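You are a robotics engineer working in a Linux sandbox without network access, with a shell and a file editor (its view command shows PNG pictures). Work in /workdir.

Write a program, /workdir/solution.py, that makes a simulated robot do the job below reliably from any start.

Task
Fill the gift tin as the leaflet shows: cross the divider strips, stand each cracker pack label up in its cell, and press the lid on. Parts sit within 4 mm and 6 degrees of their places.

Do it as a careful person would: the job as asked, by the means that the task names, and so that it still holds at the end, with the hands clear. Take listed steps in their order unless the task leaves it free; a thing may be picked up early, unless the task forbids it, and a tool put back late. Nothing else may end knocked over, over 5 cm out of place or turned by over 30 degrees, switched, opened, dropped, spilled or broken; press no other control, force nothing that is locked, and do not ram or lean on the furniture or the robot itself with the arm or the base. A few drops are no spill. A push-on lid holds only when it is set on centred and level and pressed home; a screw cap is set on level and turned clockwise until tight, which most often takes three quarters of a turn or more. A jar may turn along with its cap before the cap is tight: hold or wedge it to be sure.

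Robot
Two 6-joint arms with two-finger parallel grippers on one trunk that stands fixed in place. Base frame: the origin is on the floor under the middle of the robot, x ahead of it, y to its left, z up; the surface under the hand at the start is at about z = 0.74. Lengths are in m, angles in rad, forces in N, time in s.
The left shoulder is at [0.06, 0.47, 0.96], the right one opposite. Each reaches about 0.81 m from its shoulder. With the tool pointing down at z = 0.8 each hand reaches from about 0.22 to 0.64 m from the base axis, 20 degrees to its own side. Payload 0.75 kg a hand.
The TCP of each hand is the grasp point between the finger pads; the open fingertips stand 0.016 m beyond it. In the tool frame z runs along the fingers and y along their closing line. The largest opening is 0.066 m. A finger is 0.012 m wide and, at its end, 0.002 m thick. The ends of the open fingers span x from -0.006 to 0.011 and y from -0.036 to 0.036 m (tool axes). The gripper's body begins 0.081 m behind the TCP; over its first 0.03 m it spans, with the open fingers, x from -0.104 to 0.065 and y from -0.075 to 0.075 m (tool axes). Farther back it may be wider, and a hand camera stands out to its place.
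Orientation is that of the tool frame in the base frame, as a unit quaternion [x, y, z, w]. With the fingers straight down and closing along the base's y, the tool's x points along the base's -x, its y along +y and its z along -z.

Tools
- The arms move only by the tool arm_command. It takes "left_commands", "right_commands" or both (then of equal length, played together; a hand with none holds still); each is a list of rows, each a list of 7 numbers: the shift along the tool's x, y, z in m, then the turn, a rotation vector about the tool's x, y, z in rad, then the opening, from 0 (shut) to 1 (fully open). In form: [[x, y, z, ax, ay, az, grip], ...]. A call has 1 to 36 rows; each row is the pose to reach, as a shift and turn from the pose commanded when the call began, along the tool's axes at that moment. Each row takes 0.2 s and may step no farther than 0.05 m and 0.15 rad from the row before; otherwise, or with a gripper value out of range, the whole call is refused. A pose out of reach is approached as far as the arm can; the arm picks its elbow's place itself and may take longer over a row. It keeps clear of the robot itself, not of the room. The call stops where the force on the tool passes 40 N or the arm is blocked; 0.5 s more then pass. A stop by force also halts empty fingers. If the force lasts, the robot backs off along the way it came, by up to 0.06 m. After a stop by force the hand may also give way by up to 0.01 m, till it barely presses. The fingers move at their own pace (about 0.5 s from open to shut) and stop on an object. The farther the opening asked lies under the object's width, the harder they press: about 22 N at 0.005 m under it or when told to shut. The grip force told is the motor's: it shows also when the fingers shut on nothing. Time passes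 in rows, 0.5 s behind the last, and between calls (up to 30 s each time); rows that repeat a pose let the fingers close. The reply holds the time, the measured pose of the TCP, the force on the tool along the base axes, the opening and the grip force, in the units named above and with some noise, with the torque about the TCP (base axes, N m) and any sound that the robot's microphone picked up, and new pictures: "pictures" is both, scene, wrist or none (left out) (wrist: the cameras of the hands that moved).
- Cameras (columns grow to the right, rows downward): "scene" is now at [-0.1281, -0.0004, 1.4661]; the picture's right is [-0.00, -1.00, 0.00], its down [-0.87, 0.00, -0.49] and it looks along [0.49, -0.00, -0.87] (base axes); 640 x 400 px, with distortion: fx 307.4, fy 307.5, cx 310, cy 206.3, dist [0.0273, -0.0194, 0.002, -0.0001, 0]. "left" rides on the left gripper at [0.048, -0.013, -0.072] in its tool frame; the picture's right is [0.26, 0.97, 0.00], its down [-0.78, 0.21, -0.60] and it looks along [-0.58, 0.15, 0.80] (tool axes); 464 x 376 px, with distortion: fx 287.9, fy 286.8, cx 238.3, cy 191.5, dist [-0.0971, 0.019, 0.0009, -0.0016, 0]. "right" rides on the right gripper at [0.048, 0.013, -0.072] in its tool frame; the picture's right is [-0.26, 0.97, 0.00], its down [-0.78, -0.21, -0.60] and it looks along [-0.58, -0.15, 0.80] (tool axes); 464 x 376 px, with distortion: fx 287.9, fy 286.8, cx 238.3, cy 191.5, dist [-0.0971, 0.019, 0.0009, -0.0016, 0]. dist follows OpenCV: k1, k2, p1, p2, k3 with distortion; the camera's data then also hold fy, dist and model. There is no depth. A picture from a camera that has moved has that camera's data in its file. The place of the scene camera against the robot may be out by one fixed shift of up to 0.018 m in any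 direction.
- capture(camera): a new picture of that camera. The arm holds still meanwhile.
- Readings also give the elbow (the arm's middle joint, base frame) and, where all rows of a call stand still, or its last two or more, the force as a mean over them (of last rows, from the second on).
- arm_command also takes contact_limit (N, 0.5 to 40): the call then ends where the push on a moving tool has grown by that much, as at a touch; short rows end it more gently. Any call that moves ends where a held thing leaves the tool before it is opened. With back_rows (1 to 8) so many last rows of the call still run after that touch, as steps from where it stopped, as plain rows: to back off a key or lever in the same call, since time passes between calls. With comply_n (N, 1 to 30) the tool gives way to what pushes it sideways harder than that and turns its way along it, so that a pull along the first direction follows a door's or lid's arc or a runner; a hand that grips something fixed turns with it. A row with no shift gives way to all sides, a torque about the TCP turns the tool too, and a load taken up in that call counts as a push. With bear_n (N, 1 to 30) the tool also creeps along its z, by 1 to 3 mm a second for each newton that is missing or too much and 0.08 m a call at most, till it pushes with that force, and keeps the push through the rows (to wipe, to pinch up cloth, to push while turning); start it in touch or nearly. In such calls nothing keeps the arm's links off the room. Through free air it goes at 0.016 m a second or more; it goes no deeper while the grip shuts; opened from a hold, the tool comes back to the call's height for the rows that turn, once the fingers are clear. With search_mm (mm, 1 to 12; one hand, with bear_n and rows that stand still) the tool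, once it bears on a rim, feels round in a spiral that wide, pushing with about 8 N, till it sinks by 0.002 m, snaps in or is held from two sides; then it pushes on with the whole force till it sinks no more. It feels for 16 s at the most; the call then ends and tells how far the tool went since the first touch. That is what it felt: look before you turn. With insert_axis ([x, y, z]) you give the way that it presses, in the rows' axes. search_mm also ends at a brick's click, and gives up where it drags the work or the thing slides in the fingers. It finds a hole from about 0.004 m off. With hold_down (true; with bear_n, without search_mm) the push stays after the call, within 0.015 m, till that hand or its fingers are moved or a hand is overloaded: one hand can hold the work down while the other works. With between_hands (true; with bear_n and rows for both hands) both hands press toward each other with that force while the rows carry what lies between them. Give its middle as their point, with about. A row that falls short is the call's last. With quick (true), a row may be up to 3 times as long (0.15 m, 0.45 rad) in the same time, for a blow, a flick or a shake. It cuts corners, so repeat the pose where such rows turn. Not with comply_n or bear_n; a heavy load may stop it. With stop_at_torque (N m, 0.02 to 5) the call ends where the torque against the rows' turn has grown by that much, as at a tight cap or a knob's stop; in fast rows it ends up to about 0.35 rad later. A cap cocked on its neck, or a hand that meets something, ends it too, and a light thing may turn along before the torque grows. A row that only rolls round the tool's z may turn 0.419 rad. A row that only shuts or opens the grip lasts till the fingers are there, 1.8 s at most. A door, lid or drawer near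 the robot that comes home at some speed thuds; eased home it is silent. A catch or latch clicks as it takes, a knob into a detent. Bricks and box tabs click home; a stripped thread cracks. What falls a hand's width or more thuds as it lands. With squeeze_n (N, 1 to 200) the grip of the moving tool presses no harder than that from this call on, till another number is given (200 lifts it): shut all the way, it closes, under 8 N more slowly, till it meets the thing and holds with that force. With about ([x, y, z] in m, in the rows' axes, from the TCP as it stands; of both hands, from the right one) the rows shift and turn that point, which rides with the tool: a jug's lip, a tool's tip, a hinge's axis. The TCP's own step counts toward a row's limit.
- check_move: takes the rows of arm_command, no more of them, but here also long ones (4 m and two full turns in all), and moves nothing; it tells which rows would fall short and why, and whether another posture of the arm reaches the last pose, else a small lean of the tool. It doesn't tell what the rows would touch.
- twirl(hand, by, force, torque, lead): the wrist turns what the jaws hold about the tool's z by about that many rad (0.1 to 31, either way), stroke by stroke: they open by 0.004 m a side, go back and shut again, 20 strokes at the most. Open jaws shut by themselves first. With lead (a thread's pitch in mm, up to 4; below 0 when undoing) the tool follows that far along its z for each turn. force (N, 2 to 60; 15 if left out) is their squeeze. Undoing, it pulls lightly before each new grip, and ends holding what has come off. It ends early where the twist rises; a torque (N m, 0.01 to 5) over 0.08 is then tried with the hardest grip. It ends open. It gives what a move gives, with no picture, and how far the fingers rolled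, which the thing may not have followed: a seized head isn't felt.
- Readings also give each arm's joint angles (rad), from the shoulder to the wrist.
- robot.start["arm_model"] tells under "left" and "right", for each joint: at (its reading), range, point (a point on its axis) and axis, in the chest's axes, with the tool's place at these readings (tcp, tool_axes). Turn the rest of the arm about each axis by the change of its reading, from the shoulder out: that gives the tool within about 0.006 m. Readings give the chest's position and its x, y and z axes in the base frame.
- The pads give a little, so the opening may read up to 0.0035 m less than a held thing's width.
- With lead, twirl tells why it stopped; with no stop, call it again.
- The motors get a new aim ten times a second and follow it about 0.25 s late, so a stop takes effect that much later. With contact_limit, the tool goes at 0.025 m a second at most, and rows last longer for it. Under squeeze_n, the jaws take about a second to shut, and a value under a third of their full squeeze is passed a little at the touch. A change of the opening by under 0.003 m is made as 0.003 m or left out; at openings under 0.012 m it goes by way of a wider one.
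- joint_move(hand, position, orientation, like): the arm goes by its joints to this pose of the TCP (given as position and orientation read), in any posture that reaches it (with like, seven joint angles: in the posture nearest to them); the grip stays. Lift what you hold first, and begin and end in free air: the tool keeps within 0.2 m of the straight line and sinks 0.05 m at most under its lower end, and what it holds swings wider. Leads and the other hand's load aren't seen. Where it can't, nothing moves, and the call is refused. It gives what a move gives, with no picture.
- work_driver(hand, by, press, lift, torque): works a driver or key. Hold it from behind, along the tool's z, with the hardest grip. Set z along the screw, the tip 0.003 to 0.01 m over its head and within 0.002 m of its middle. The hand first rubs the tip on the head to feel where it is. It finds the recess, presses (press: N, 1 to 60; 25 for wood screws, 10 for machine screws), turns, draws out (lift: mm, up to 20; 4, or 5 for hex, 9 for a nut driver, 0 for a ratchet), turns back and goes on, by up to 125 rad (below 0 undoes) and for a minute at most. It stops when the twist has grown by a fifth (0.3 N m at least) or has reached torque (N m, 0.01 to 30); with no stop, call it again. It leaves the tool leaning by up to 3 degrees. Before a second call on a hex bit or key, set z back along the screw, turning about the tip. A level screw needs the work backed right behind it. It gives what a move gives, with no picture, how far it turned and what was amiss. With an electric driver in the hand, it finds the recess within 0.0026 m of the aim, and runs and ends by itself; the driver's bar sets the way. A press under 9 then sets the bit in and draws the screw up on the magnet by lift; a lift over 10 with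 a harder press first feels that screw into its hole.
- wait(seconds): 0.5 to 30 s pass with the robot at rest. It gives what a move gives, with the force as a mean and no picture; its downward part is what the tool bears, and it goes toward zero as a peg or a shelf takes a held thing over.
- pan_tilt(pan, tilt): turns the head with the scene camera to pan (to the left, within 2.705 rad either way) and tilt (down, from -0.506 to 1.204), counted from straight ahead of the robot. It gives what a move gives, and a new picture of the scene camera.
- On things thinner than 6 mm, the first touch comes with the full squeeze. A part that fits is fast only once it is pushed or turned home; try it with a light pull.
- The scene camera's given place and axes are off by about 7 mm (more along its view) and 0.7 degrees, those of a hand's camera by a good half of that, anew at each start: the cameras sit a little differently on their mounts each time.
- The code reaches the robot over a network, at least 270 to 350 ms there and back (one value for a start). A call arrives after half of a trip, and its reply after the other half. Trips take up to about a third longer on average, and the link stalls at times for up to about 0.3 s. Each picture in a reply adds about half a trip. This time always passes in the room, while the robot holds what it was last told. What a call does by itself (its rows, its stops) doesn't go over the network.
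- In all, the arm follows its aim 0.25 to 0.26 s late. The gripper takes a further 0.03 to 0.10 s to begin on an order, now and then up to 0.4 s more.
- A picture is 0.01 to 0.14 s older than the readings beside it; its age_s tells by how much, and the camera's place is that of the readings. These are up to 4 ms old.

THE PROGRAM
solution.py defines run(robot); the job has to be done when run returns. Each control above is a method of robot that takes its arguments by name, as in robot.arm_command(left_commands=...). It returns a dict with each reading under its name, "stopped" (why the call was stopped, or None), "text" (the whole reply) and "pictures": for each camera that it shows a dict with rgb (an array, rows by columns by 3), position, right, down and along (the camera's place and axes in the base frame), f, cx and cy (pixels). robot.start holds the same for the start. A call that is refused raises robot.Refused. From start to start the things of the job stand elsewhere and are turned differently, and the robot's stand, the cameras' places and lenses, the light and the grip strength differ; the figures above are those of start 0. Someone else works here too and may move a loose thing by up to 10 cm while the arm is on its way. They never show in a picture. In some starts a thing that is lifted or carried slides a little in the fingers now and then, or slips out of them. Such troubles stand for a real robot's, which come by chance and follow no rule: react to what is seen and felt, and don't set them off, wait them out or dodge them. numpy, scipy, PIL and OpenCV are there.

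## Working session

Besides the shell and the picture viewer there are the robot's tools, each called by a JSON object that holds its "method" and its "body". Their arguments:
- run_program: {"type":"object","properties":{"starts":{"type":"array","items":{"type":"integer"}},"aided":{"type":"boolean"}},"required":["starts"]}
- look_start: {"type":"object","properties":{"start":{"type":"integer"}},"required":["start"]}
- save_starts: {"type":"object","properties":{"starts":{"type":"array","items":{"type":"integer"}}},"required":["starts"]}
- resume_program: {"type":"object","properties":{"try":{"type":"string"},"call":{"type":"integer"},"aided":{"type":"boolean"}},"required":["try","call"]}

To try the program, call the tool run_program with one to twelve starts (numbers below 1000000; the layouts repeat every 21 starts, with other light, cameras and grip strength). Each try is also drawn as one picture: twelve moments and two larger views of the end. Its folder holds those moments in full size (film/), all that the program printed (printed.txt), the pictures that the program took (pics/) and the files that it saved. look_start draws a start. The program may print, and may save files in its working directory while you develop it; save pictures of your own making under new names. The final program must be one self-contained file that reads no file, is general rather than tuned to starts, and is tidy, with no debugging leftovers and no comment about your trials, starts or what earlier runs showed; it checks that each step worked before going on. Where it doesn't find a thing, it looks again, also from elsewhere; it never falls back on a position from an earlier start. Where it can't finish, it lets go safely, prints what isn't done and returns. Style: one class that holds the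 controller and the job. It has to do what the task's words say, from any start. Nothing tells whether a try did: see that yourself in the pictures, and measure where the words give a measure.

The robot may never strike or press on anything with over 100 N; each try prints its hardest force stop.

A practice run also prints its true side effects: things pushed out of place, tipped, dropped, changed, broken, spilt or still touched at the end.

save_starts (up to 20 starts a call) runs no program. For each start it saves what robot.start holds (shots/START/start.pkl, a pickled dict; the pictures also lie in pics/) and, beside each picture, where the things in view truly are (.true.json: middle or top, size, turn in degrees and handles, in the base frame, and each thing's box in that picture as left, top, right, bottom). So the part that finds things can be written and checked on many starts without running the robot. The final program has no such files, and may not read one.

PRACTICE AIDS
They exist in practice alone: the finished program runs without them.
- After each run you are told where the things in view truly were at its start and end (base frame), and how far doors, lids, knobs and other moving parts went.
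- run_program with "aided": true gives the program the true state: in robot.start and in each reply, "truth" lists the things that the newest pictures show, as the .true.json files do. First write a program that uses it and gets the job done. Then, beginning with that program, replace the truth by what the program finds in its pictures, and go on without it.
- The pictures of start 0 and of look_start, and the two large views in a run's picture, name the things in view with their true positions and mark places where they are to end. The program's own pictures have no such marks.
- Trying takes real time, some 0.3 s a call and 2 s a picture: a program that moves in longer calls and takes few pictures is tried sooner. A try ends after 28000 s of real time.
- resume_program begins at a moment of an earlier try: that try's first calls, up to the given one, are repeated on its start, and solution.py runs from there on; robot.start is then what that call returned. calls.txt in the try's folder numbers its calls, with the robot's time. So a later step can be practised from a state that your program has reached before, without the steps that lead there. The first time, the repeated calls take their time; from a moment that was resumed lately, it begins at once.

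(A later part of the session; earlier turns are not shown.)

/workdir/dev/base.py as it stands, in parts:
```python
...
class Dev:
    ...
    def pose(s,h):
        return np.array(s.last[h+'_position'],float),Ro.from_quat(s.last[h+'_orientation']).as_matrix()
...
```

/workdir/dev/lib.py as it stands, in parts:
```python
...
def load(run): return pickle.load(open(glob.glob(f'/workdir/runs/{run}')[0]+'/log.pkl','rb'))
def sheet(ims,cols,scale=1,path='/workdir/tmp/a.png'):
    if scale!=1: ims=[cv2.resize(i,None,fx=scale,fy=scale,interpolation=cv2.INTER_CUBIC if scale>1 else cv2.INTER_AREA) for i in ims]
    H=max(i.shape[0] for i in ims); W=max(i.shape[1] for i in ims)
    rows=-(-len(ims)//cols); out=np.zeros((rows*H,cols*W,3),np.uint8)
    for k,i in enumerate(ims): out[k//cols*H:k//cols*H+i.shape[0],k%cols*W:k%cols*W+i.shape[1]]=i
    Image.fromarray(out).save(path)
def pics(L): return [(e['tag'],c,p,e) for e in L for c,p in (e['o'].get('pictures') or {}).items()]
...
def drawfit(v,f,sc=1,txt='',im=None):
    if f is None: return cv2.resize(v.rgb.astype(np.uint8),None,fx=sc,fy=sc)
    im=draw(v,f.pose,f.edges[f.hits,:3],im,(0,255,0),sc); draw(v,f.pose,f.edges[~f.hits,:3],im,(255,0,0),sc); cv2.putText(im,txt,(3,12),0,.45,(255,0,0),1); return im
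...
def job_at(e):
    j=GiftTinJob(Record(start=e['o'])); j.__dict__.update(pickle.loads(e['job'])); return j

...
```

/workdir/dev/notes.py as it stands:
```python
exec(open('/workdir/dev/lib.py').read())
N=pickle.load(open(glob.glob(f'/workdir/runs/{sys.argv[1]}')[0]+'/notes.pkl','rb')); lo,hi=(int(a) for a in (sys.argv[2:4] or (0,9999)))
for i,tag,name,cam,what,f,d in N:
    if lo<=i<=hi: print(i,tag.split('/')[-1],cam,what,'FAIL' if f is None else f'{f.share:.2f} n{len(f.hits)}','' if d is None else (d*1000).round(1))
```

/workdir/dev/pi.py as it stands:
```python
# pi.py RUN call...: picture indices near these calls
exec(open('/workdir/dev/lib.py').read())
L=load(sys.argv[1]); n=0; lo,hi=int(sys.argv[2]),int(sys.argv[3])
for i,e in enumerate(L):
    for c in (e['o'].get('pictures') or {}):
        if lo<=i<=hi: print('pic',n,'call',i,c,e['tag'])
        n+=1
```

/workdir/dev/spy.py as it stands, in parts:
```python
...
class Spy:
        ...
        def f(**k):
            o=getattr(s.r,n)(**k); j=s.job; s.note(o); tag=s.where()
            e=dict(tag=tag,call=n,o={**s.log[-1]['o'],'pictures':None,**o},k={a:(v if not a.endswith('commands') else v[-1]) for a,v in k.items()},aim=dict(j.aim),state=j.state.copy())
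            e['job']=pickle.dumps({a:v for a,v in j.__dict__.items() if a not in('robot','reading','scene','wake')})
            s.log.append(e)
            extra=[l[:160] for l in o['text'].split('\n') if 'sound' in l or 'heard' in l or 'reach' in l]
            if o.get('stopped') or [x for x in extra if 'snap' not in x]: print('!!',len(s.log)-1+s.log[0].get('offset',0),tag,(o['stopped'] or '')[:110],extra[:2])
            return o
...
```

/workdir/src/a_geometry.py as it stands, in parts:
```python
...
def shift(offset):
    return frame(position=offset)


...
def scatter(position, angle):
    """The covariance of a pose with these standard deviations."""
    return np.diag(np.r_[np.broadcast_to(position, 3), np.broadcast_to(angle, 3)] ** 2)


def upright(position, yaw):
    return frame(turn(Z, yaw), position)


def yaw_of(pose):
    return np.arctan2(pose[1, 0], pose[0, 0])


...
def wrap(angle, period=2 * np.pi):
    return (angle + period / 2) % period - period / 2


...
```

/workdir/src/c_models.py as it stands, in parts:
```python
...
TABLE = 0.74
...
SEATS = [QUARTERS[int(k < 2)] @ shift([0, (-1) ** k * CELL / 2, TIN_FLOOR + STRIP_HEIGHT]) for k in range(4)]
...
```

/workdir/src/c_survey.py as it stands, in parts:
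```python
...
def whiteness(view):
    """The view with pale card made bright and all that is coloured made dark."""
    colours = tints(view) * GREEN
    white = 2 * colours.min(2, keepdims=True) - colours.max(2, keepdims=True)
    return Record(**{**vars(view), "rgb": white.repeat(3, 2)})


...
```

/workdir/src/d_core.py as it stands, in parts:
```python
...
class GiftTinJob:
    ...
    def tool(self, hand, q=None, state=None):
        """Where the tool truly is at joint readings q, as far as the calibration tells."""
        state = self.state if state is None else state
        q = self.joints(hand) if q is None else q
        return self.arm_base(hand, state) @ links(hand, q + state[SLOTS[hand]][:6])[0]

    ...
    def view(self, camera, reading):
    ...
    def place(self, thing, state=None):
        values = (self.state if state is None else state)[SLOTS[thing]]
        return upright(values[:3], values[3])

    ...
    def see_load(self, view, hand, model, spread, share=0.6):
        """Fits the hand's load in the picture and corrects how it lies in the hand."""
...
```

View /workdir/tmp/a.png

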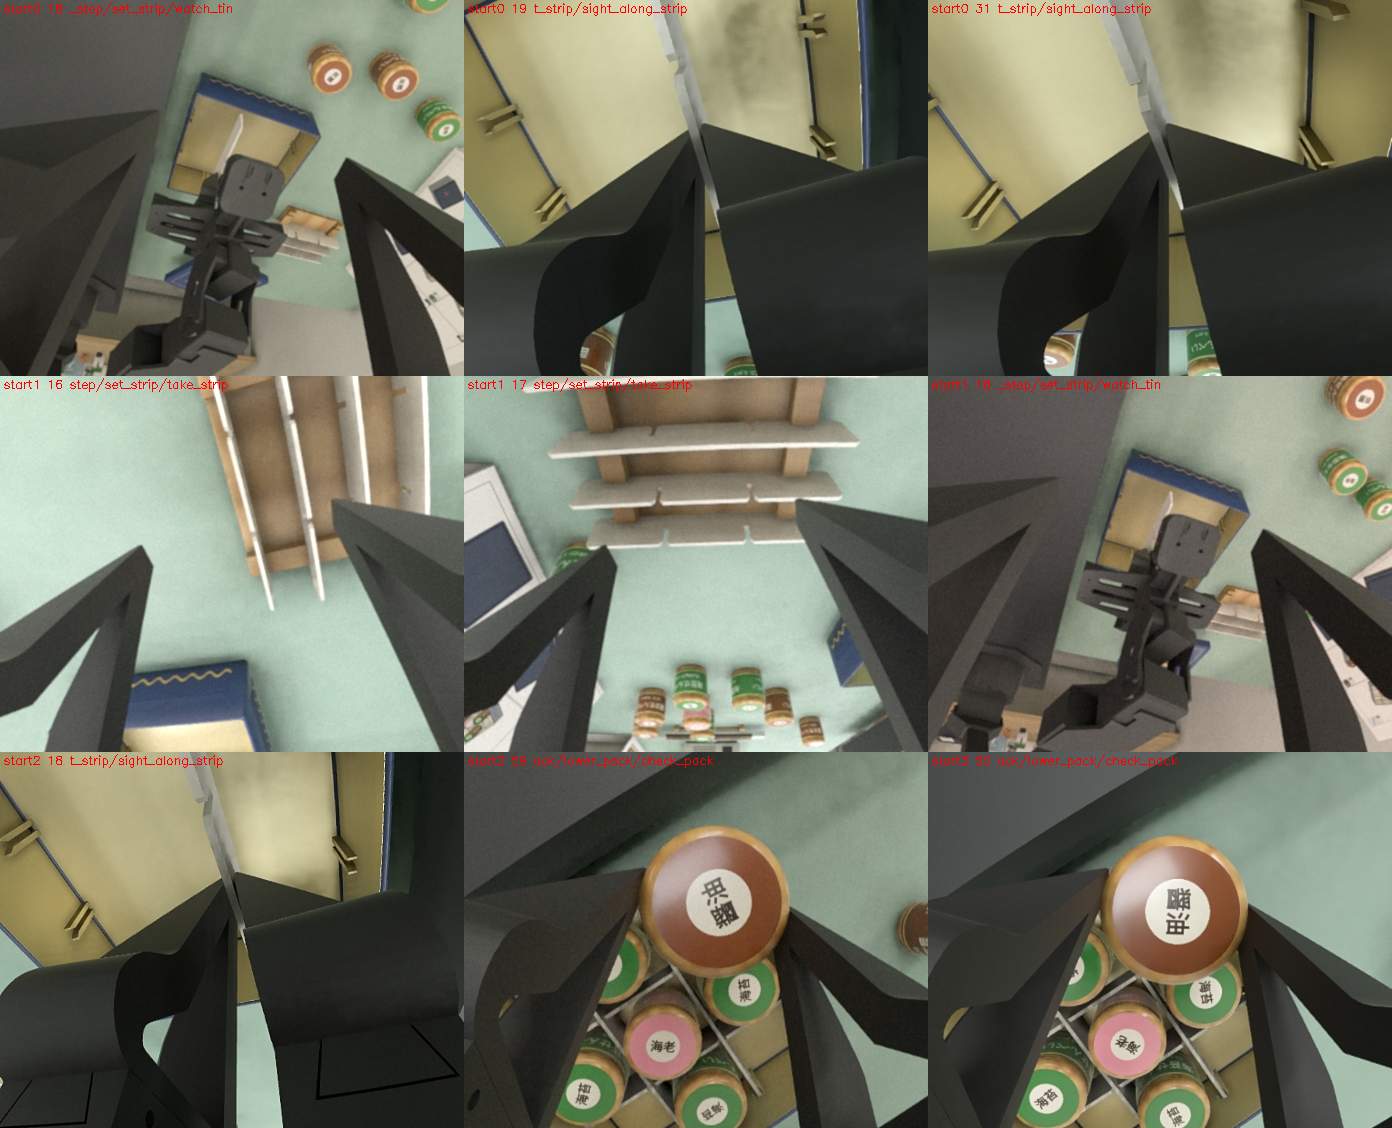

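```bash
cd /workdir && cat > dev/st.py <<'E'
# st.py RUN lo hi : true vs believed strip pose in the tin at each picture / glide
exec(open('/workdir/dev/lib.py').read())
L=load(sys.argv[1]); lo,hi=int(sys.argv[2]),int(sys.argv[3])
for i in range(lo,hi+1):
    e=L[i]; j=job_at(L[min(i+1,len(L)-1)] if e['o'].get('pictures') else e); j.reading=e['o']
    ld=j.load['right']
    if not ld or ld.kind!='strip': continue
    T=j.place('tin'); B=inv(T@SEATS[j.seated])@j.tool('right')@ld.pose@shift([0,0,-.017])
    s=f"{i} {e['tag'][-22:]:22s} seat{j.seated} bel x{B[0,3]*1e3:5.1f} y{B[1,3]*1e3:5.1f} h{B[2,3]*1e3+17:5.1f} yaw{np.degrees(wrap(yaw_of(B),np.pi)):5.1f} pitch{np.degrees(B[2,0]):5.1f} roll{np.degrees(B[2,1]):5.1f} F{np.round(e['o']['right_force'])}"
    tr=e['o'].get('truth') or []
    if e['o'].get('pictures') and tr:
        G=[t for t in tr if 'gift' in t['name']]; S=[t for t in tr if 'divider' in t['name']]
        if G and S:
            G=upright(G[0]['centre'][:2]+[TABLE],yaw_of(T)+wrap(np.radians(G[0]['yaw'])-yaw_of(T),np.pi/2)); S=max(S,key=lambda t:t['centre'][2])
            B=inv(G@SEATS[j.seated])@upright(S['centre'],np.radians(S['yaw']))
            s+=f"  TRUE x{B[0,3]*1e3:5.1f} y{B[1,3]*1e3:5.1f} h{B[2,3]*1e3+17:5.1f} yaw{np.degrees(wrap(yaw_of(B),np.pi)):5.1f} tilt{S['tilt']}"
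    print(s)
E
python3 dev/st.py 029_start0 79 152; python3 dev/st.py 029_start2 71 134
```

```text
79 _strip/watch_tin/swing seat0 bel x -1.2 y -0.0 h 70.1 yaw  0.2 pitch  0.2 roll -0.2 F[ 3.  2. -3.]
80 ep/set_strip/watch_tin seat0 bel x  6.1 y  0.0 h 66.9 yaw  0.2 pitch -1.2 roll -0.3 F[ 3.  2. -3.]  TRUE x  2.0 y -0.3 h 69.0 yaw  0.0 tilt90
81 t_step/set_strip/glide seat0 bel x -0.1 y -0.3 h 65.5 yaw -0.2 pitch  0.1 roll  0.0 F[ 5. 12. -1.]
82 t_step/set_strip/glide seat0 bel x  0.7 y -0.6 h 53.6 yaw -0.1 pitch -0.0 roll  0.1 F[ 4. 10. -0.]
83 trip/sight_along_strip seat0 bel x -0.0 y  0.0 h 53.7 yaw -0.1 pitch -0.0 roll  0.1 F[ 4. 10. -0.]  TRUE x -3.0 y -1.3 h 56.0 yaw  0.0 tilt90
84 t_step/set_strip/glide seat0 bel x  2.4 y  0.2 h 42.7 yaw  0.2 pitch -0.4 roll  0.3 F[1. 1. 0.]
85 set_strip/glide/glide  seat0 bel x -0.1 y  1.2 h 40.1 yaw  0.3 pitch  0.1 roll  0.1 F[ -6. -14.  -1.]
86 _strip/work_down/glide seat0 bel x  0.0 y  0.9 h 33.8 yaw  0.3 pitch  0.1 roll  0.0 F[-3. -5. -2.]
87 _strip/work_down/glide seat0 bel x  0.4 y  0.4 h 29.5 yaw  0.1 pitch  0.1 roll  0.0 F[-1. -1.  1.]
88 _strip/work_down/glide seat0 bel x  0.5 y  0.2 h 26.7 yaw  0.3 pitch -0.0 roll -0.0 F[ 3. 10.  4.]
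89 _strip/work_down/glide seat0 bel x  1.6 y  0.4 h 26.7 yaw  0.3 pitch -0.3 roll  0.2 F[2. 5. 5.]
90 t_step/set_strip/glide seat0 bel x -0.2 y  0.5 h 51.0 yaw  0.2 pitch  0.1 roll -0.0 F[-2. -6. -2.]
91 trip/sight_along_strip seat0 bel x  0.9 y -0.2 h 51.1 yaw -0.1 pitch  0.1 roll -0.0 F[-2. -6. -2.]  TRUE x -4.5 y -0.2 h 53.0 yaw  0.0 tilt90
92 t_step/set_strip/glide seat0 bel x -0.6 y  1.3 h 37.5 yaw -0.0 pitch  0.2 roll -0.1 F[ 0. -1. -1.]
93 set_strip/glide/glide  seat0 bel x -0.8 y  1.4 h 37.9 yaw -0.0 pitch  0.3 roll -0.1 F[ -4. -11.  -2.]
94 _strip/work_down/glide seat0 bel x  0.2 y  0.8 h 31.0 yaw -0.1 pitch  0.2 roll  0.0 F[-0.  0. -2.]
95 _strip/work_down/glide seat0 bel x  0.8 y  1.0 h 27.2 yaw -0.0 pitch -0.1 roll  0.1 F[4. 7. 0.]
96 _strip/work_down/glide seat0 bel x  1.3 y  0.8 h 27.0 yaw -0.0 pitch -0.4 roll  0.2 F[ 0. -0.  5.]
97 t_step/set_strip/glide seat0 bel x -0.4 y -0.1 h 52.3 yaw  0.1 pitch  0.1 roll -0.0 F[-3. -7. -3.]
98 trip/sight_along_strip seat0 bel x -0.0 y -0.0 h 52.3 yaw  0.0 pitch  0.1 roll -0.0 F[-3. -7. -3.]  TRUE x -5.5 y -0.2 h 55.0 yaw  0.0 tilt90
99 t_step/set_strip/glide seat0 bel x -1.2 y  0.2 h 37.7 yaw  0.1 pitch  0.4 roll -0.1 F[-4. -8. -3.]
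100 set_strip/glide/glide  seat0 bel x  0.7 y -1.0 h 38.0 yaw  0.1 pitch -0.1 roll  0.1 F[ 7. 15. -2.]
101 _strip/work_down/glide seat0 bel x -1.2 y -0.3 h 31.2 yaw  0.0 pitch  0.3 roll -0.1 F[-1. -4. -2.]
102 _strip/work_down/glide seat0 bel x  1.2 y -1.4 h 27.4 yaw  0.0 pitch -0.1 roll  0.1 F[-0. -1.  0.]
103 _strip/work_down/glide seat0 bel x  2.0 y -1.9 h 26.9 yaw  0.1 pitch -0.5 roll  0.3 F[-1. -1.  2.]
104 t_step/set_strip/glide seat0 bel x  0.4 y -0.1 h 53.1 yaw  0.1 pitch  0.0 roll  0.0 F[-1. -1. -1.]
105 trip/sight_along_strip seat0 bel x -0.2 y -0.1 h 53.1 yaw  0.1 pitch  0.0 roll  0.0 F[-1. -1. -1.]  TRUE x -6.5 y -0.2 h 55.0 yaw  0.0 tilt90
106 t_step/set_strip/glide seat0 bel x  0.5 y  1.7 h 38.7 yaw  0.1 pitch  0.0 roll -0.0 F[ 0.  1. -3.]
107 _strip/work_down/glide seat0 bel x  0.2 y  2.7 h 33.7 yaw  0.1 pitch  0.0 roll  0.0 F[ 0.  1. -1.]
108 _strip/work_down/glide seat0 bel x -0.4 y  2.5 h 27.6 yaw  0.1 pitch  0.0 roll  0.1 F[-0.  1. -2.]
109 _strip/work_down/glide seat0 bel x  2.8 y  1.3 h 26.8 yaw  0.2 pitch -0.6 roll  0.3 F[3. 8. 2.]
110 t_step/set_strip/glide seat0 bel x -0.4 y  0.7 h 51.6 yaw  0.2 pitch  0.1 roll  0.0 F[-2. -3. -2.]
111 trip/sight_along_strip seat0 bel x -0.3 y  0.7 h 51.6 yaw  0.2 pitch  0.1 roll  0.0 F[-2. -3. -2.]  TRUE x -6.5 y -0.2 h 54.0 yaw  0.0 tilt90
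112 t_step/set_strip/glide seat0 bel x -0.8 y -1.1 h 39.0 yaw  0.2 pitch  0.2 roll -0.0 F[ -5. -12.  -2.]
113 _strip/work_down/glide seat0 bel x -1.4 y -1.1 h 30.7 yaw  0.0 pitch  0.4 roll -0.2 F[-4. -8. -2.]
114 _strip/work_down/glide seat0 bel x  2.8 y -2.9 h 27.0 yaw  0.1 pitch -0.2 roll  0.1 F[ 0. -4. -1.]
115 _strip/work_down/glide seat0 bel x  1.3 y -1.6 h 27.0 yaw  0.1 pitch -0.7 roll  0.4 F[ -5. -11.   1.]
116 t_step/set_strip/glide seat0 bel x -0.1 y  0.2 h 52.2 yaw  0.2 pitch  0.1 roll -0.0 F[2. 3. 0.]
117 trip/sight_along_strip seat0 bel x  1.0 y -0.2 h 52.1 yaw  0.1 pitch  0.1 roll -0.0 F[2. 3. 0.]  TRUE x -5.5 y -0.2 h 54.0 yaw  0.0 tilt90
118 withdraw/park/swing    seat0 bel x  1.7 y -0.4 h 53.1 yaw  0.1 pitch -0.1 roll -0.0 F[-1. -3. -1.]
119 aw_both/withdraw/glide seat0 bel x  2.2 y -0.7 h 87.1 yaw  0.1 pitch  0.0 roll -0.0 F[-1. -0. -3.]
120 withdraw/park/swing    seat0 bel x-474.5 y-32.4 h267.6 yaw 88.7 pitch-10.1 roll -2.0 F[ 4. -1.  2.]
121 look_over              seat0 bel x-474.3 y-32.3 h267.5 yaw 88.8 pitch-10.1 roll -2.0 F[ 4. -1.  2.]  TRUE x-473.0 y-25.0 h270.0 yaw 89.0 tilt88
122 k_over/study_tin/swing seat0 bel x-474.3 y-32.2 h267.6 yaw 88.8 pitch-10.1 roll -2.0 F[3. 0. 1.]
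123 look_over/study_tin    seat0 bel x-473.8 y-33.3 h267.5 yaw 88.8 pitch-10.1 roll -2.0 F[3. 0. 1.]  TRUE x-473.0 y-25.0 h270.0 yaw 89.0 tilt88
124 k_over/study_tin/swing seat0 bel x-474.0 y-33.2 h267.6 yaw 88.8 pitch-10.1 roll -2.0 F[3. 1. 0.]
125 k_over/study_tin/swing seat0 bel x-474.0 y-33.2 h267.6 yaw 88.8 pitch-10.1 roll -2.0 F[2. 0. 1.]
126 look_over/study_tin    seat0 bel x-473.7 y-33.6 h267.6 yaw 88.9 pitch-10.1 roll -2.0 F[2. 0. 1.]  TRUE x-473.0 y-25.0 h270.0 yaw 89.0 tilt88
127 look_over/park/swing   seat0 bel x-473.7 y-33.7 h267.7 yaw 88.9 pitch-10.3 roll -1.9 F[2. 0. 0.]
128 t_step/set_strip/swing seat0 bel x  0.8 y -0.3 h 72.8 yaw  0.2 pitch -0.3 roll  0.1 F[-0.  1. -1.]
129 _strip/watch_tin/swing seat0 bel x  0.6 y -0.3 h 72.9 yaw  0.2 pitch -0.2 roll  0.2 F[ 1.  2. -1.]
130 ep/set_strip/watch_tin seat0 bel x -7.3 y -0.5 h 67.5 yaw  0.4 pitch  8.4 roll  0.1 F[ 1.  2. -1.]  TRUE x -6.5 y -0.2 h 75.0 yaw  0.0 tilt90
131 t_step/set_strip/glide seat0 bel x -0.4 y  0.2 h 65.7 yaw  0.1 pitch  0.2 roll -0.0 F[ 4.  8. -2.]
132 t_step/set_strip/glide seat0 bel x -0.4 y  0.2 h 51.5 yaw  0.2 pitch  0.3 roll -0.1 F[ 0.  1. -3.]
133 trip/sight_along_strip seat0 bel x -1.0 y  0.8 h 51.4 yaw -0.2 pitch  0.3 roll -0.1 F[ 0.  1. -3.]  TRUE x -1.5 y  0.7 h 59.0 yaw  0.0 tilt90
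134 t_step/set_strip/glide seat0 bel x -1.1 y  0.2 h 37.3 yaw  0.2 pitch  0.2 roll -0.0 F[-1. -6. -3.]
135 set_strip/glide/glide  seat0 bel x  0.4 y -0.7 h 39.0 yaw -0.1 pitch -0.1 roll  0.2 F[ 6. 12. -2.]
136 set_strip/glide/glide  seat0 bel x -3.1 y  1.1 h 37.4 yaw -0.1 pitch  0.6 roll -0.2 F[-2. -5. -3.]
137 set_strip/glide/glide  seat0 bel x  0.7 y -0.2 h 39.9 yaw -0.1 pitch -0.2 roll  0.1 F[ 4.  8. -2.]
138 _strip/work_down/glide seat0 bel x -0.2 y  0.2 h 34.3 yaw  0.3 pitch  0.2 roll  0.0 F[-4. -9. -3.]
139 _strip/work_down/glide seat0 bel x -0.0 y  0.5 h 29.8 yaw -0.2 pitch  0.0 roll -0.0 F[-2. -5. -2.]
140 _strip/work_down/glide seat0 bel x -0.4 y  1.0 h 24.5 yaw -0.1 pitch -0.1 roll -0.1 F[-1. -0. -3.]
141 _strip/work_down/glide seat0 bel x  2.7 y -1.0 h 23.4 yaw -0.2 pitch -0.5 roll  0.1 F[3. 7. 2.]
142 t_step/set_strip/glide seat0 bel x -1.2 y -0.0 h 52.1 yaw -0.1 pitch  0.4 roll -0.1 F[-3. -7. -3.]
143 trip/sight_along_strip seat0 bel x -1.3 y -5.3 h 52.1 yaw  2.2 pitch  0.4 roll -0.1 F[-3. -7. -3.]  TRUE x -1.8 y -6.3 h 60.0 yaw  3.0 tilt90
144 t_step/set_strip/glide seat0 bel x  0.3 y  0.5 h 40.5 yaw  0.2 pitch -0.1 roll -0.0 F[ 1.  1. -1.]
145 _strip/work_down/glide seat0 bel x -0.1 y  1.4 h 34.6 yaw  0.2 pitch  0.0 roll  0.1 F[ 0.  2. -1.]
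146 _strip/work_down/glide seat0 bel x -0.3 y  1.8 h 28.7 yaw -0.0 pitch  0.2 roll -0.0 F[-2. -5. -2.]
147 _strip/work_down/glide seat0 bel x -1.0 y  2.1 h 21.1 yaw  0.0 pitch  0.3 roll -0.1 F[-4. -7. -5.]
148 _strip/work_down/glide seat0 bel x  0.8 y  0.4 h 15.6 yaw  0.2 pitch  0.2 roll -0.0 F[-4. -9. -2.]
149 _strip/work_down/glide seat0 bel x  2.6 y -0.2 h 12.7 yaw  0.1 pitch -0.5 roll  0.3 F[1. 1. 4.]
150 _strip/work_down/glide seat0 bel x  2.0 y  0.1 h 11.7 yaw  0.2 pitch -0.9 roll  0.4 F[-0. -1.  4.]
151 t_step/set_strip/glide seat0 bel x -1.7 y  0.6 h 48.7 yaw -0.0 pitch  0.6 roll -0.2 F[ 3.  5. -5.]
152 trip/sight_along_strip seat0 bel x -1.7 y  0.6 h 48.7 yaw -0.0 pitch  0.6 roll -0.2 F[ 3.  5. -5.]  TRUE x  0.5 y -1.2 h 57.0 yaw  2.0 tilt89
71 _strip/watch_tin/swing seat0 bel x  0.8 y -0.2 h 73.0 yaw -0.0 pitch  0.3 roll -0.0 F[ 4.  8. -0.]
72 ep/set_strip/watch_tin seat0 bel x  3.0 y -0.1 h 72.6 yaw -0.0 pitch  1.5 roll  0.2 F[ 4.  8. -0.]  TRUE x -1.0 y -0.3 h 72.0 yaw  0.0 tilt90
73 t_step/set_strip/glide seat0 bel x -0.0 y -0.7 h 67.6 yaw -0.1 pitch -0.0 roll -0.0 F[ 2.  3. -1.]
74 t_step/set_strip/glide seat0 bel x  1.2 y -0.8 h 55.5 yaw -0.1 pitch -0.0 roll -0.0 F[ 4. 11.  3.]
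75 trip/sight_along_strip seat0 bel x  0.5 y -0.6 h 54.9 yaw -0.4 pitch -0.1 roll  0.0 F[ 4. 11.  3.]  TRUE x -3.0 y -1.3 h 55.0 yaw -1.0 tilt90
76 t_step/set_strip/glide seat0 bel x  1.2 y  0.6 h 41.4 yaw  0.3 pitch  0.2 roll -0.0 F[-1. -2. -1.]
77 set_strip/glide/glide  seat0 bel x  0.1 y  1.0 h 40.2 yaw -0.0 pitch -0.1 roll -0.0 F[-1. -1. -1.]
78 _strip/work_down/glide seat0 bel x  1.2 y  0.6 h 37.0 yaw  0.2 pitch  0.1 roll -0.1 F[3. 8. 2.]
79 _strip/work_down/glide seat0 bel x  1.7 y  0.3 h 34.1 yaw  0.1 pitch  0.4 roll -0.1 F[2. 4. 1.]
80 _strip/work_down/glide seat0 bel x  0.1 y  0.7 h 31.1 yaw  0.3 pitch  0.3 roll -0.3 F[ 1.  2. -0.]
81 _strip/work_down/glide seat0 bel x  0.2 y  0.7 h 27.4 yaw  0.3 pitch  0.4 roll -0.3 F[-3. -6. -0.]
82 _strip/work_down/glide seat0 bel x  1.0 y  0.4 h 27.0 yaw  0.2 pitch  0.5 roll -0.2 F[ -5. -10.   1.]
83 t_step/set_strip/glide seat0 bel x -1.3 y  0.2 h 50.4 yaw  0.0 pitch -0.3 roll  0.1 F[-0. -3. -2.]
84 trip/sight_along_strip seat0 bel x  0.6 y -0.2 h 50.3 yaw -0.4 pitch -0.3 roll  0.1 F[-0. -3. -2.]  TRUE x -4.0 y -0.3 h 52.0 yaw  0.0 tilt90
85 t_step/set_strip/glide seat0 bel x -0.5 y  1.3 h 37.7 yaw -0.1 pitch -0.3 roll  0.1 F[ 1.  0. -2.]
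86 _strip/work_down/glide seat0 bel x -1.3 y  1.6 h 31.1 yaw -0.1 pitch -0.1 roll -0.0 F[-2. -3. -2.]
87 _strip/work_down/glide seat0 bel x  0.9 y  0.6 h 27.3 yaw -0.2 pitch  0.3 roll -0.1 F[-3. -3. -1.]
88 _strip/work_down/glide seat0 bel x  1.8 y  0.4 h 26.9 yaw -0.1 pitch  0.6 roll -0.3 F[1. 2. 4.]
89 t_step/set_strip/glide seat0 bel x -0.2 y  0.1 h 52.3 yaw  0.1 pitch  0.0 roll -0.1 F[-2. -4. -2.]
90 trip/sight_along_strip seat0 bel x -0.1 y -0.2 h 52.3 yaw  0.1 pitch  0.0 roll -0.1 F[-2. -4. -2.]  TRUE x -5.0 y -0.3 h 54.0 yaw  0.0 tilt90
91 t_step/set_strip/glide seat0 bel x  0.4 y -0.6 h 39.0 yaw  0.1 pitch  0.1 roll -0.1 F[-0. -0. -2.]
92 _strip/work_down/glide seat0 bel x -1.3 y  0.4 h 33.2 yaw  0.2 pitch -0.3 roll  0.1 F[-5. -9. -0.]
93 _strip/work_down/glide seat0 bel x  1.5 y -1.2 h 28.1 yaw  0.2 pitch  0.0 roll -0.1 F[ 1.  4. -1.]
94 _strip/work_down/glide seat0 bel x  2.2 y -1.6 h 27.0 yaw  0.1 pitch  0.5 roll -0.2 F[3. 7. 3.]
95 t_step/set_strip/glide seat0 bel x -1.2 y  0.1 h 51.8 yaw  0.2 pitch -0.0 roll -0.1 F[-0. -1. -2.]
96 trip/sight_along_strip seat0 bel x -1.2 y  0.4 h 51.7 yaw  0.2 pitch -0.0 roll -0.1 F[-0. -1. -2.]  TRUE x -7.0 y -0.3 h 54.0 yaw  0.0 tilt90
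97 t_step/set_strip/glide seat0 bel x -0.1 y  1.7 h 39.3 yaw  0.0 pitch -0.0 roll -0.1 F[3. 5. 0.]
98 _strip/work_down/glide seat0 bel x -1.2 y  2.7 h 32.8 yaw  0.1 pitch -0.3 roll  0.1 F[ 0.  0. -1.]
99 _strip/work_down/glide seat0 bel x  1.0 y  1.6 h 27.2 yaw -0.1 pitch  0.1 roll -0.1 F[-1. -4. -2.]
100 _strip/work_down/glide seat0 bel x  2.3 y  1.1 h 26.9 yaw  0.0 pitch  0.6 roll -0.3 F[3. 8. 4.]
101 t_step/set_strip/glide seat0 bel x  0.7 y -1.2 h 54.5 yaw  0.1 pitch  0.3 roll -0.3 F[3. 5. 1.]
102 trip/sight_along_strip seat0 bel x  0.7 y -1.2 h 54.5 yaw  0.2 pitch  0.3 roll -0.3 F[3. 5. 1.]  TRUE x -5.0 y -1.3 h 57.0 yaw  0.0 tilt89
103 t_step/set_strip/glide seat0 bel x -1.0 y -1.7 h 38.6 yaw  0.1 pitch -0.2 roll  0.1 F[-2. -4. -2.]
104 set_strip/glide/glide  seat0 bel x  0.0 y -2.3 h 39.0 yaw  0.0 pitch  0.1 roll -0.1 F[ 2.  1. -2.]
105 _strip/work_down/glide seat0 bel x -0.4 y -2.0 h 32.6 yaw  0.0 pitch  0.0 roll -0.1 F[-1. -3. -2.]
106 _strip/work_down/glide seat0 bel x  0.5 y -2.2 h 27.4 yaw  0.0 pitch  0.1 roll -0.1 F[ 4.  8. -1.]
107 _strip/work_down/glide seat0 bel x  1.7 y -2.9 h 26.8 yaw  0.0 pitch  0.5 roll -0.3 F[1. 1. 3.]
108 t_step/set_strip/glide seat0 bel x  0.1 y  0.5 h 52.3 yaw -0.1 pitch  0.1 roll -0.1 F[-1. -0. -2.]
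109 trip/sight_along_strip seat0 bel x -0.3 y  0.4 h 52.2 yaw -0.1 pitch  0.1 roll -0.1 F[-1. -0. -2.]  TRUE x -6.0 y -0.3 h 54.0 yaw  0.0 tilt90
110 withdraw/park/swing    seat0 bel x  0.1 y -0.0 h 52.8 yaw -0.2 pitch  0.2 roll -0.1 F[-0.  1. -2.]
111 aw_both/withdraw/glide seat0 bel x  0.1 y -0.2 h 85.2 yaw  0.0 pitch  0.2 roll -0.2 F[-0.  0. -2.]
112 withdraw/park/swing    seat0 bel x-480.1 y-25.0 h266.8 yaw 88.7 pitch -4.9 roll  0.6 F[ 1. -0.  1.]
113 look_over              seat0 bel x-477.7 y-25.3 h266.6 yaw 88.8 pitch -4.9 roll  0.6 F[ 1. -0.  1.]  TRUE x-478.0 y-26.3 h271.0 yaw 89.0 tilt90
114 k_over/study_tin/swing seat0 bel x-477.8 y-25.3 h267.0 yaw 88.8 pitch -4.9 roll  0.6 F[-3.  1. -3.]
115 look_over/study_tin    seat0 bel x-479.7 y-29.4 h266.8 yaw 89.0 pitch -4.9 roll  0.6 F[-3.  1. -3.]  TRUE x-478.0 y-26.3 h272.0 yaw 89.0 tilt90
116 k_over/study_tin/swing seat0 bel x-479.7 y-29.4 h266.7 yaw 89.0 pitch -5.0 roll  0.6 F[0. 0. 1.]
117 k_over/study_tin/swing seat0 bel x-479.7 y-29.3 h266.7 yaw 89.0 pitch -5.0 roll  0.6 F[0. 0. 1.]
118 look_over/study_tin    seat0 bel x-478.9 y-29.1 h266.8 yaw 89.1 pitch -5.0 roll  0.6 F[0. 0. 1.]  TRUE x-478.0 y-26.3 h272.0 yaw 89.0 tilt90
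119 look_over/park/swing   seat0 bel x-478.9 y-29.1 h266.7 yaw 89.1 pitch -5.0 roll  0.6 F[ 1. -1.  0.]
120 t_step/set_strip/swing seat0 bel x  0.4 y  0.0 h 71.6 yaw -0.0 pitch  0.1 roll -0.1 F[-0.  2. -2.]
121 _strip/watch_tin/swing seat0 bel x  0.3 y  0.2 h 72.4 yaw -0.0 pitch  0.1 roll -0.0 F[ 1.  2. -2.]
122 ep/set_strip/watch_tin seat0 bel x -6.6 y  0.4 h 74.4 yaw  0.1 pitch-16.6 roll  0.0 F[ 1.  2. -2.]  TRUE x -6.0 y -0.3 h 75.0 yaw  0.0 tilt90
123 t_step/set_strip/glide seat0 bel x -0.7 y  0.2 h 66.1 yaw  0.1 pitch -0.2 roll  0.1 F[-2. -2. -3.]
124 t_step/set_strip/glide seat0 bel x  0.3 y -0.0 h 51.7 yaw  0.0 pitch  0.1 roll  0.0 F[ 3.  7. -2.]
125 trip/sight_along_strip seat0 bel x -0.3 y  0.4 h 51.6 yaw -0.2 pitch  0.1 roll  0.0 F[ 3.  7. -2.]  TRUE x -0.0 y -0.3 h 52.0 yaw  0.0 tilt90
126 t_step/set_strip/glide seat0 bel x -0.1 y  0.4 h 40.9 yaw -0.1 pitch  0.2 roll -0.1 F[-3. -6. -2.]
127 set_strip/glide/glide  seat0 bel x -0.2 y  0.6 h 40.6 yaw -0.2 pitch  0.0 roll -0.1 F[-3. -6. -2.]
128 set_strip/glide/glide  seat0 bel x  0.2 y  0.3 h 40.4 yaw -0.2 pitch  0.1 roll -0.2 F[-1. -3. -2.]
129 _strip/work_down/glide seat0 bel x  1.2 y -0.5 h 37.8 yaw -0.2 pitch  0.3 roll -0.2 F[-2. -4. -1.]
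130 _strip/work_down/glide seat0 bel x  1.8 y -0.8 h 35.3 yaw -0.3 pitch  0.5 roll -0.3 F[2. 5. 1.]
131 _strip/work_down/glide seat0 bel x  0.2 y  0.6 h 33.0 yaw -0.1 pitch  0.4 roll -0.2 F[ 2.  2. -0.]
132 _strip/work_down/glide seat0 bel x  0.6 y  0.7 h 30.9 yaw -0.2 pitch  0.4 roll -0.5 F[-2. -3. -1.]
133 _strip/work_down/glide seat0 bel x  0.3 y  0.7 h 27.9 yaw -0.1 pitch  0.3 roll -0.2 F[ 2.  5. -0.]
134 _strip/work_down/glide seat0 bel x  0.2 y  1.1 h 23.6 yaw -0.0 pitch  0.4 roll -0.2 F[-2. -3. -1.]
```

```bash
cd /workdir && python3 dev/notes.py 029_start0 280 365; python3 dev/pi.py 029_start0 160 365 | cut -d' ' -f2,4,5,6 | sed 's/next_step.//' | tr '\n' ';'; python3 - <<'E'
exec(open('/workdir/dev/lib.py').read())
L=load('029_start0')
for i in list(range(303,312))+list(range(338,364)):
    e=L[i]; j=job_at(e); o=e['o']; tr=[t for t in (o.get('truth') or []) if 'pack' in t['name'] and (t['centre'][2]>0.775 or t['tilt']>1)]
    print(i,e['tag'][-24:],np.round(j.tool('left')[:3,3]*1000),o['left_opening'],o['left_grasp_force'],np.round(o['left_force']),[(t['name'][:6],t['centre'],t['tilt']) for t in tr] if o.get('pictures') else '')
E
```

```text
281 take_pack left pack 0.93 n72 
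294 check_pack left left 0.96 n67 [0.8 0.3 0.5 1.4 0.5 0. ]
294 check_pack left tin 0.90 n116 
305 take_pack left pack 1.00 n72 
313 look_over scene lid 0.99 n136 
313 look_over scene tin 0.81 n155 
315 study_tin left tin 0.81 n128 
318 study_tin left tin 0.98 n131 
321 study_tin right tin 0.83 n132 
324 study_tin right tin 0.76 n147 
327 take_pack left pack 1.00 n72 
340 check_pack left left 1.00 n66 [-0.9  0.4  1.6 -1.   2.8  0. ]
340 check_pack left tin 0.95 n41 
354 look_over scene lid 0.99 n136 
354 look_over scene tin 0.83 n155 
356 study_tin right tin 0.85 n142 
359 study_tin right tin 0.77 n144 
362 check_pack left left FAIL [ 0. -0.  0.  0. -0.  0.]
34 161 left look_over/study_tin;35 165 left set_strip/watch_tin;36 172 right set_strip/sight_along_strip;37 187 left set_strip/watch_tin;38 190 right set_strip/take_strip;39 199 left set_strip/watch_tin;40 202 right set_strip/sight_along_strip;41 214 left set_strip/watch_tin;42 217 right set_strip/take_strip;43 228 left set_strip/watch_tin;44 231 right set_strip/sight_along_strip;45 245 left set_strip/watch_tin;46 248 right set_strip/take_strip;47 250 right set_strip/take_strip;48 260 left set_strip/watch_tin;49 264 right set_strip/sight_along_strip;50 277 left set_strip/watch_tin;51 281 left set_pack/take_pack;52 294 left set_pack/lower_pack/check_pack;53 303 left set_pack/lower_pack;54 305 left set_pack/take_pack;55 313 scene look_over;56 315 left look_over/study_tin;57 318 left look_over/study_tin;58 321 right look_over/study_tin;59 324 right look_over/study_tin;60 327 left set_pack/take_pack;61 340 left set_pack/lower_pack/check_pack;62 354 scene look_over;63 356 right look_over/study_tin;64 359 right look_over/study_tin;65 362 left set_pack/lower_pack/check_pack;303 step/set_pack/lower_pack [312.   8. 887.] 0.0659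 0.0 [-2.  3.  1.] []
304 set_pack/take_pack/swing [665. 296. 879.] 0.0659 0.1 [ 5. -2. -1.] 
305 _step/set_pack/take_pack [665. 296. 879.] 0.0659 0.1 [ 5. -2. -1.] []
306 set_pack/take_pack/glide [678. 296. 823.] 0.0659 0.0 [-4.  1. -1.] 
307 set_pack/take_pack/glide [678. 296. 797.] 0.0659 0.1 [-1. -1. -3.] 
308 take_pack/glide/glide [679. 296. 799.] 0.0659 0.1 [ 1.  0. -3.] 
309 take_pack/grasp/squeeze [679. 296. 800.] 0.0481 11.1 [ 3. -1.  0.] 
310 set_pack/take_pack/glide [678. 296. 853.] 0.0106 0.1 [ 6. -3.  2.] 
311 aw_both/withdraw/squeeze [679. 296. 853.] 0.0226 0.0 [ 7. -1.  2.] 
338 set_pack/take_pack/glide [680. 299. 891.] 0.0481 10.2 [-5.  1.  2.] 
339 et_pack/lower_pack/swing [288. -47. 885.] 0.0481 11.2 [ 3. -8.  0.] 
340 ck/lower_pack/check_pack [288. -47. 885.] 0.0481 11.2 [ 3. -8.  0.] [('seawee', [0.285, -0.048, 0.851], 1)]
341 et_pack/lower_pack/glide [288. -48. 865.] 0.0481 11.2 [ 4. -8. -2.] 
342 lower_pack/glide/glide [289. -47. 871.] 0.0481 10.6 [0. 1. 0.] 
343 lower_pack/glide/glide [286. -47. 864.] 0.0481 10.9 [-0.  2. -4.] 
344 lower_pack/glide/glide [287. -48. 868.] 0.0481 10.8 [ 2. -5. -1.] 
345 lower_pack/glide/glide [287. -47. 868.] 0.0481 11.5 [ 1. -2. -1.] 
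346 et_pack/lower_pack/glide [288. -48. 843.] 0.0481 10.4 [ 3. -7. -2.] 
347 lower_pack/glide/glide [288. -47. 844.] 0.0481 11.0 [-2.  4. -1.] 
348 lower_pack/glide/glide [288. -47. 844.] 0.0481 10.1 [ 1. -2. -2.] 
349 lower_pack/glide/glide [288. -47. 843.] 0.0481 10.6 [-3.  7. -2.] 
350 lower_pack/glide/glide [289. -47. 844.] 0.0481 10.6 [-0.  2. -3.] 
351 et_pack/lower_pack/glide [285. -56. 819.] 0.0515 12.4 [-2. -2.  7.] 
352 draw_both/withdraw/glide [287. -54. 891.] 0.0492 10.8 [ 0. -2. -2.] 
353 withdraw/park/swing [ 296.  474. 1053.] 0.0486 10.1 [2. 0. 0.] 
354 look_over [ 296.  474. 1053.] 0.0486 10.1 [2. 0. 0.] [('seawee', [0.287, 0.471, 1.034], 15)]
355 ook_over/study_tin/swing [ 296.  474. 1053.] 0.0486 10.5 [ 1.  1. -0.] 
356 look_over/study_tin [ 296.  474. 1053.] 0.0486 10.5 [ 1.  1. -0.] [('seawee', [0.286, 0.471, 1.034], 15)]
357 ook_over/study_tin/swing [ 295.  474. 1052.] 0.0486 10.5 [0. 0. 1.] 
358 ook_over/study_tin/swing [ 295.  474. 1052.] 0.0486 10.2 [ 2. -1.  0.] 
359 look_over/study_tin [ 295.  474. 1052.] 0.0486 10.2 [ 2. -1.  0.] [('seawee', [0.286, 0.471, 1.034], 15)]
360 look_over/park/swing [ 295.  474. 1052.] 0.0486 10.6 [ 0. -0.  0.] 
361 et_pack/lower_pack/swing [289. -46. 881.] 0.0486 9.7 [-0.  0. -1.] 
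362 ck/lower_pack/check_pack [289. -46. 881.] 0.0486 9.7 [-0.  0. -1.] [('seawee', [0.285, -0.043, 0.86], 9)]
363 draw_both/withdraw/glide [292. -44. 888.] 0.0486 10.3 [ 3. -6. -1.] 
```

```bash
cd /workdir && python3 - <<'E'
exec(open('/workdir/dev/lib.py').read())
L=load('029_start0')
for i in (346,349,350,351): print(i,L[i]['o']['text'][:400].replace('\n',' | ')); 
print(L[310]['o']['text'][:300])
P=pics(L); ims=[]
for i in (61,65,36,40,44,49):
    t,c,p,e=P[i]; j=job_at(e); v=j.view(c,e['o'])
    if 'strip' in t:
        w=whiteness(v); f=j.see_load(w,c,strip_edges,scatter([0.0005]*3,[0.004,0.003,0.012]),0); print(i,f and (f.share,len(f.hits)))
        im=drawfit(v,f,1,str(i))
    else: im=p['rgb'].copy()
    ims.append(im)
sheet(ims,3)
E
```

```text
346 time: 1133.2 | left_position: [0.2821, -0.0564, 0.8414] | left_orientation: [0.576, 0.798, -0.093, 0.15] | left_force: [2.9, -7.3, -2.0] | left_torque: [0.2, -0.02, -0.03] | left_opening: 0.0481 | left_grasp_force: 10.4 | left_joint angles: [1.169, 0.663, 0.0, 1.36, 0.005, 0.764, -0.086] | left_elbow: [0.1498, 0.2568, 1.16] | right_position: [0.2989, -0.47, 1.0505] | right_orientation: [0.002, 1.0, -0.003, 0.001] | rig
349 time: 1140.9 | left_position: [0.2816, -0.0544, 0.8418] | left_orientation: [0.577, 0.798, -0.092, 0.148] | left_force: [-2.6, 6.6, -2.4] | left_torque: [-0.24, -0.21, -0.07] | left_opening: 0.0481 | left_grasp_force: 10.6 | left_joint angles: [1.169, 0.66, 0.0, 1.363, 0.005, 0.768, -0.086] | left_elbow: [0.1498, 0.2568, 1.16] | right_position: [0.2989, -0.47, 1.0505] | right_orientation: [0.002, 1.0, -0.003, 0.001] | 
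350 time: 1143.3 | left_position: [0.2821, -0.0552, 0.8423] | left_orientation: [0.576, 0.798, -0.093, 0.15] | left_force: [-0.5, 1.9, -2.6] | left_torque: [-0.28, -0.03, 0.03] | left_opening: 0.0481 | left_grasp_force: 10.6 | left_joint angles: [1.169, 0.66, 0.0, 1.361, 0.003, 0.766, -0.084] | left_elbow: [0.1498, 0.2568, 1.16] | right_position: [0.2989, -0.47, 1.0505] | right_orientation: [0.002, 1.0, -0.003, 0.001] | ri
351 time: 1147.3 | left_position: [0.2784, -0.0638, 0.8178] | left_orientation: [0.583, 0.789, -0.1, 0.163] | left_force: [-2.0, -1.5, 6.9] | left_torque: [-0.14, -0.46, -0.05] | left_opening: 0.0515 | left_grasp_force: 12.4 | left_joint angles: [1.182, 0.707, 0.0, 1.377, 0.002, 0.674, -0.094] | left_elbow: [0.1509, 0.248, 1.1499] | right_position: [0.2989, -0.47, 1.0505] | right_orientation: [0.002, 1.0, -0.003, 0.001] | 
time: 1017.5
left_position: [0.6784, 0.286, 0.8522]
left_orientation: [0.125, 0.976, -0.024, 0.176]
left_force: [6.0, -2.7, 2.0]
left_torque: [0.11, 0.22, -0.01]
left_opening: 0.0106
left_grasp_force: 0.1
left_joint angles: [0.291, 0.953, 0.0, 0.773, -0.01, 1.059, 0.04]
left_elbow: [0.3268, 0.39, 1.
36 None
40 None
44 None
49 None
```

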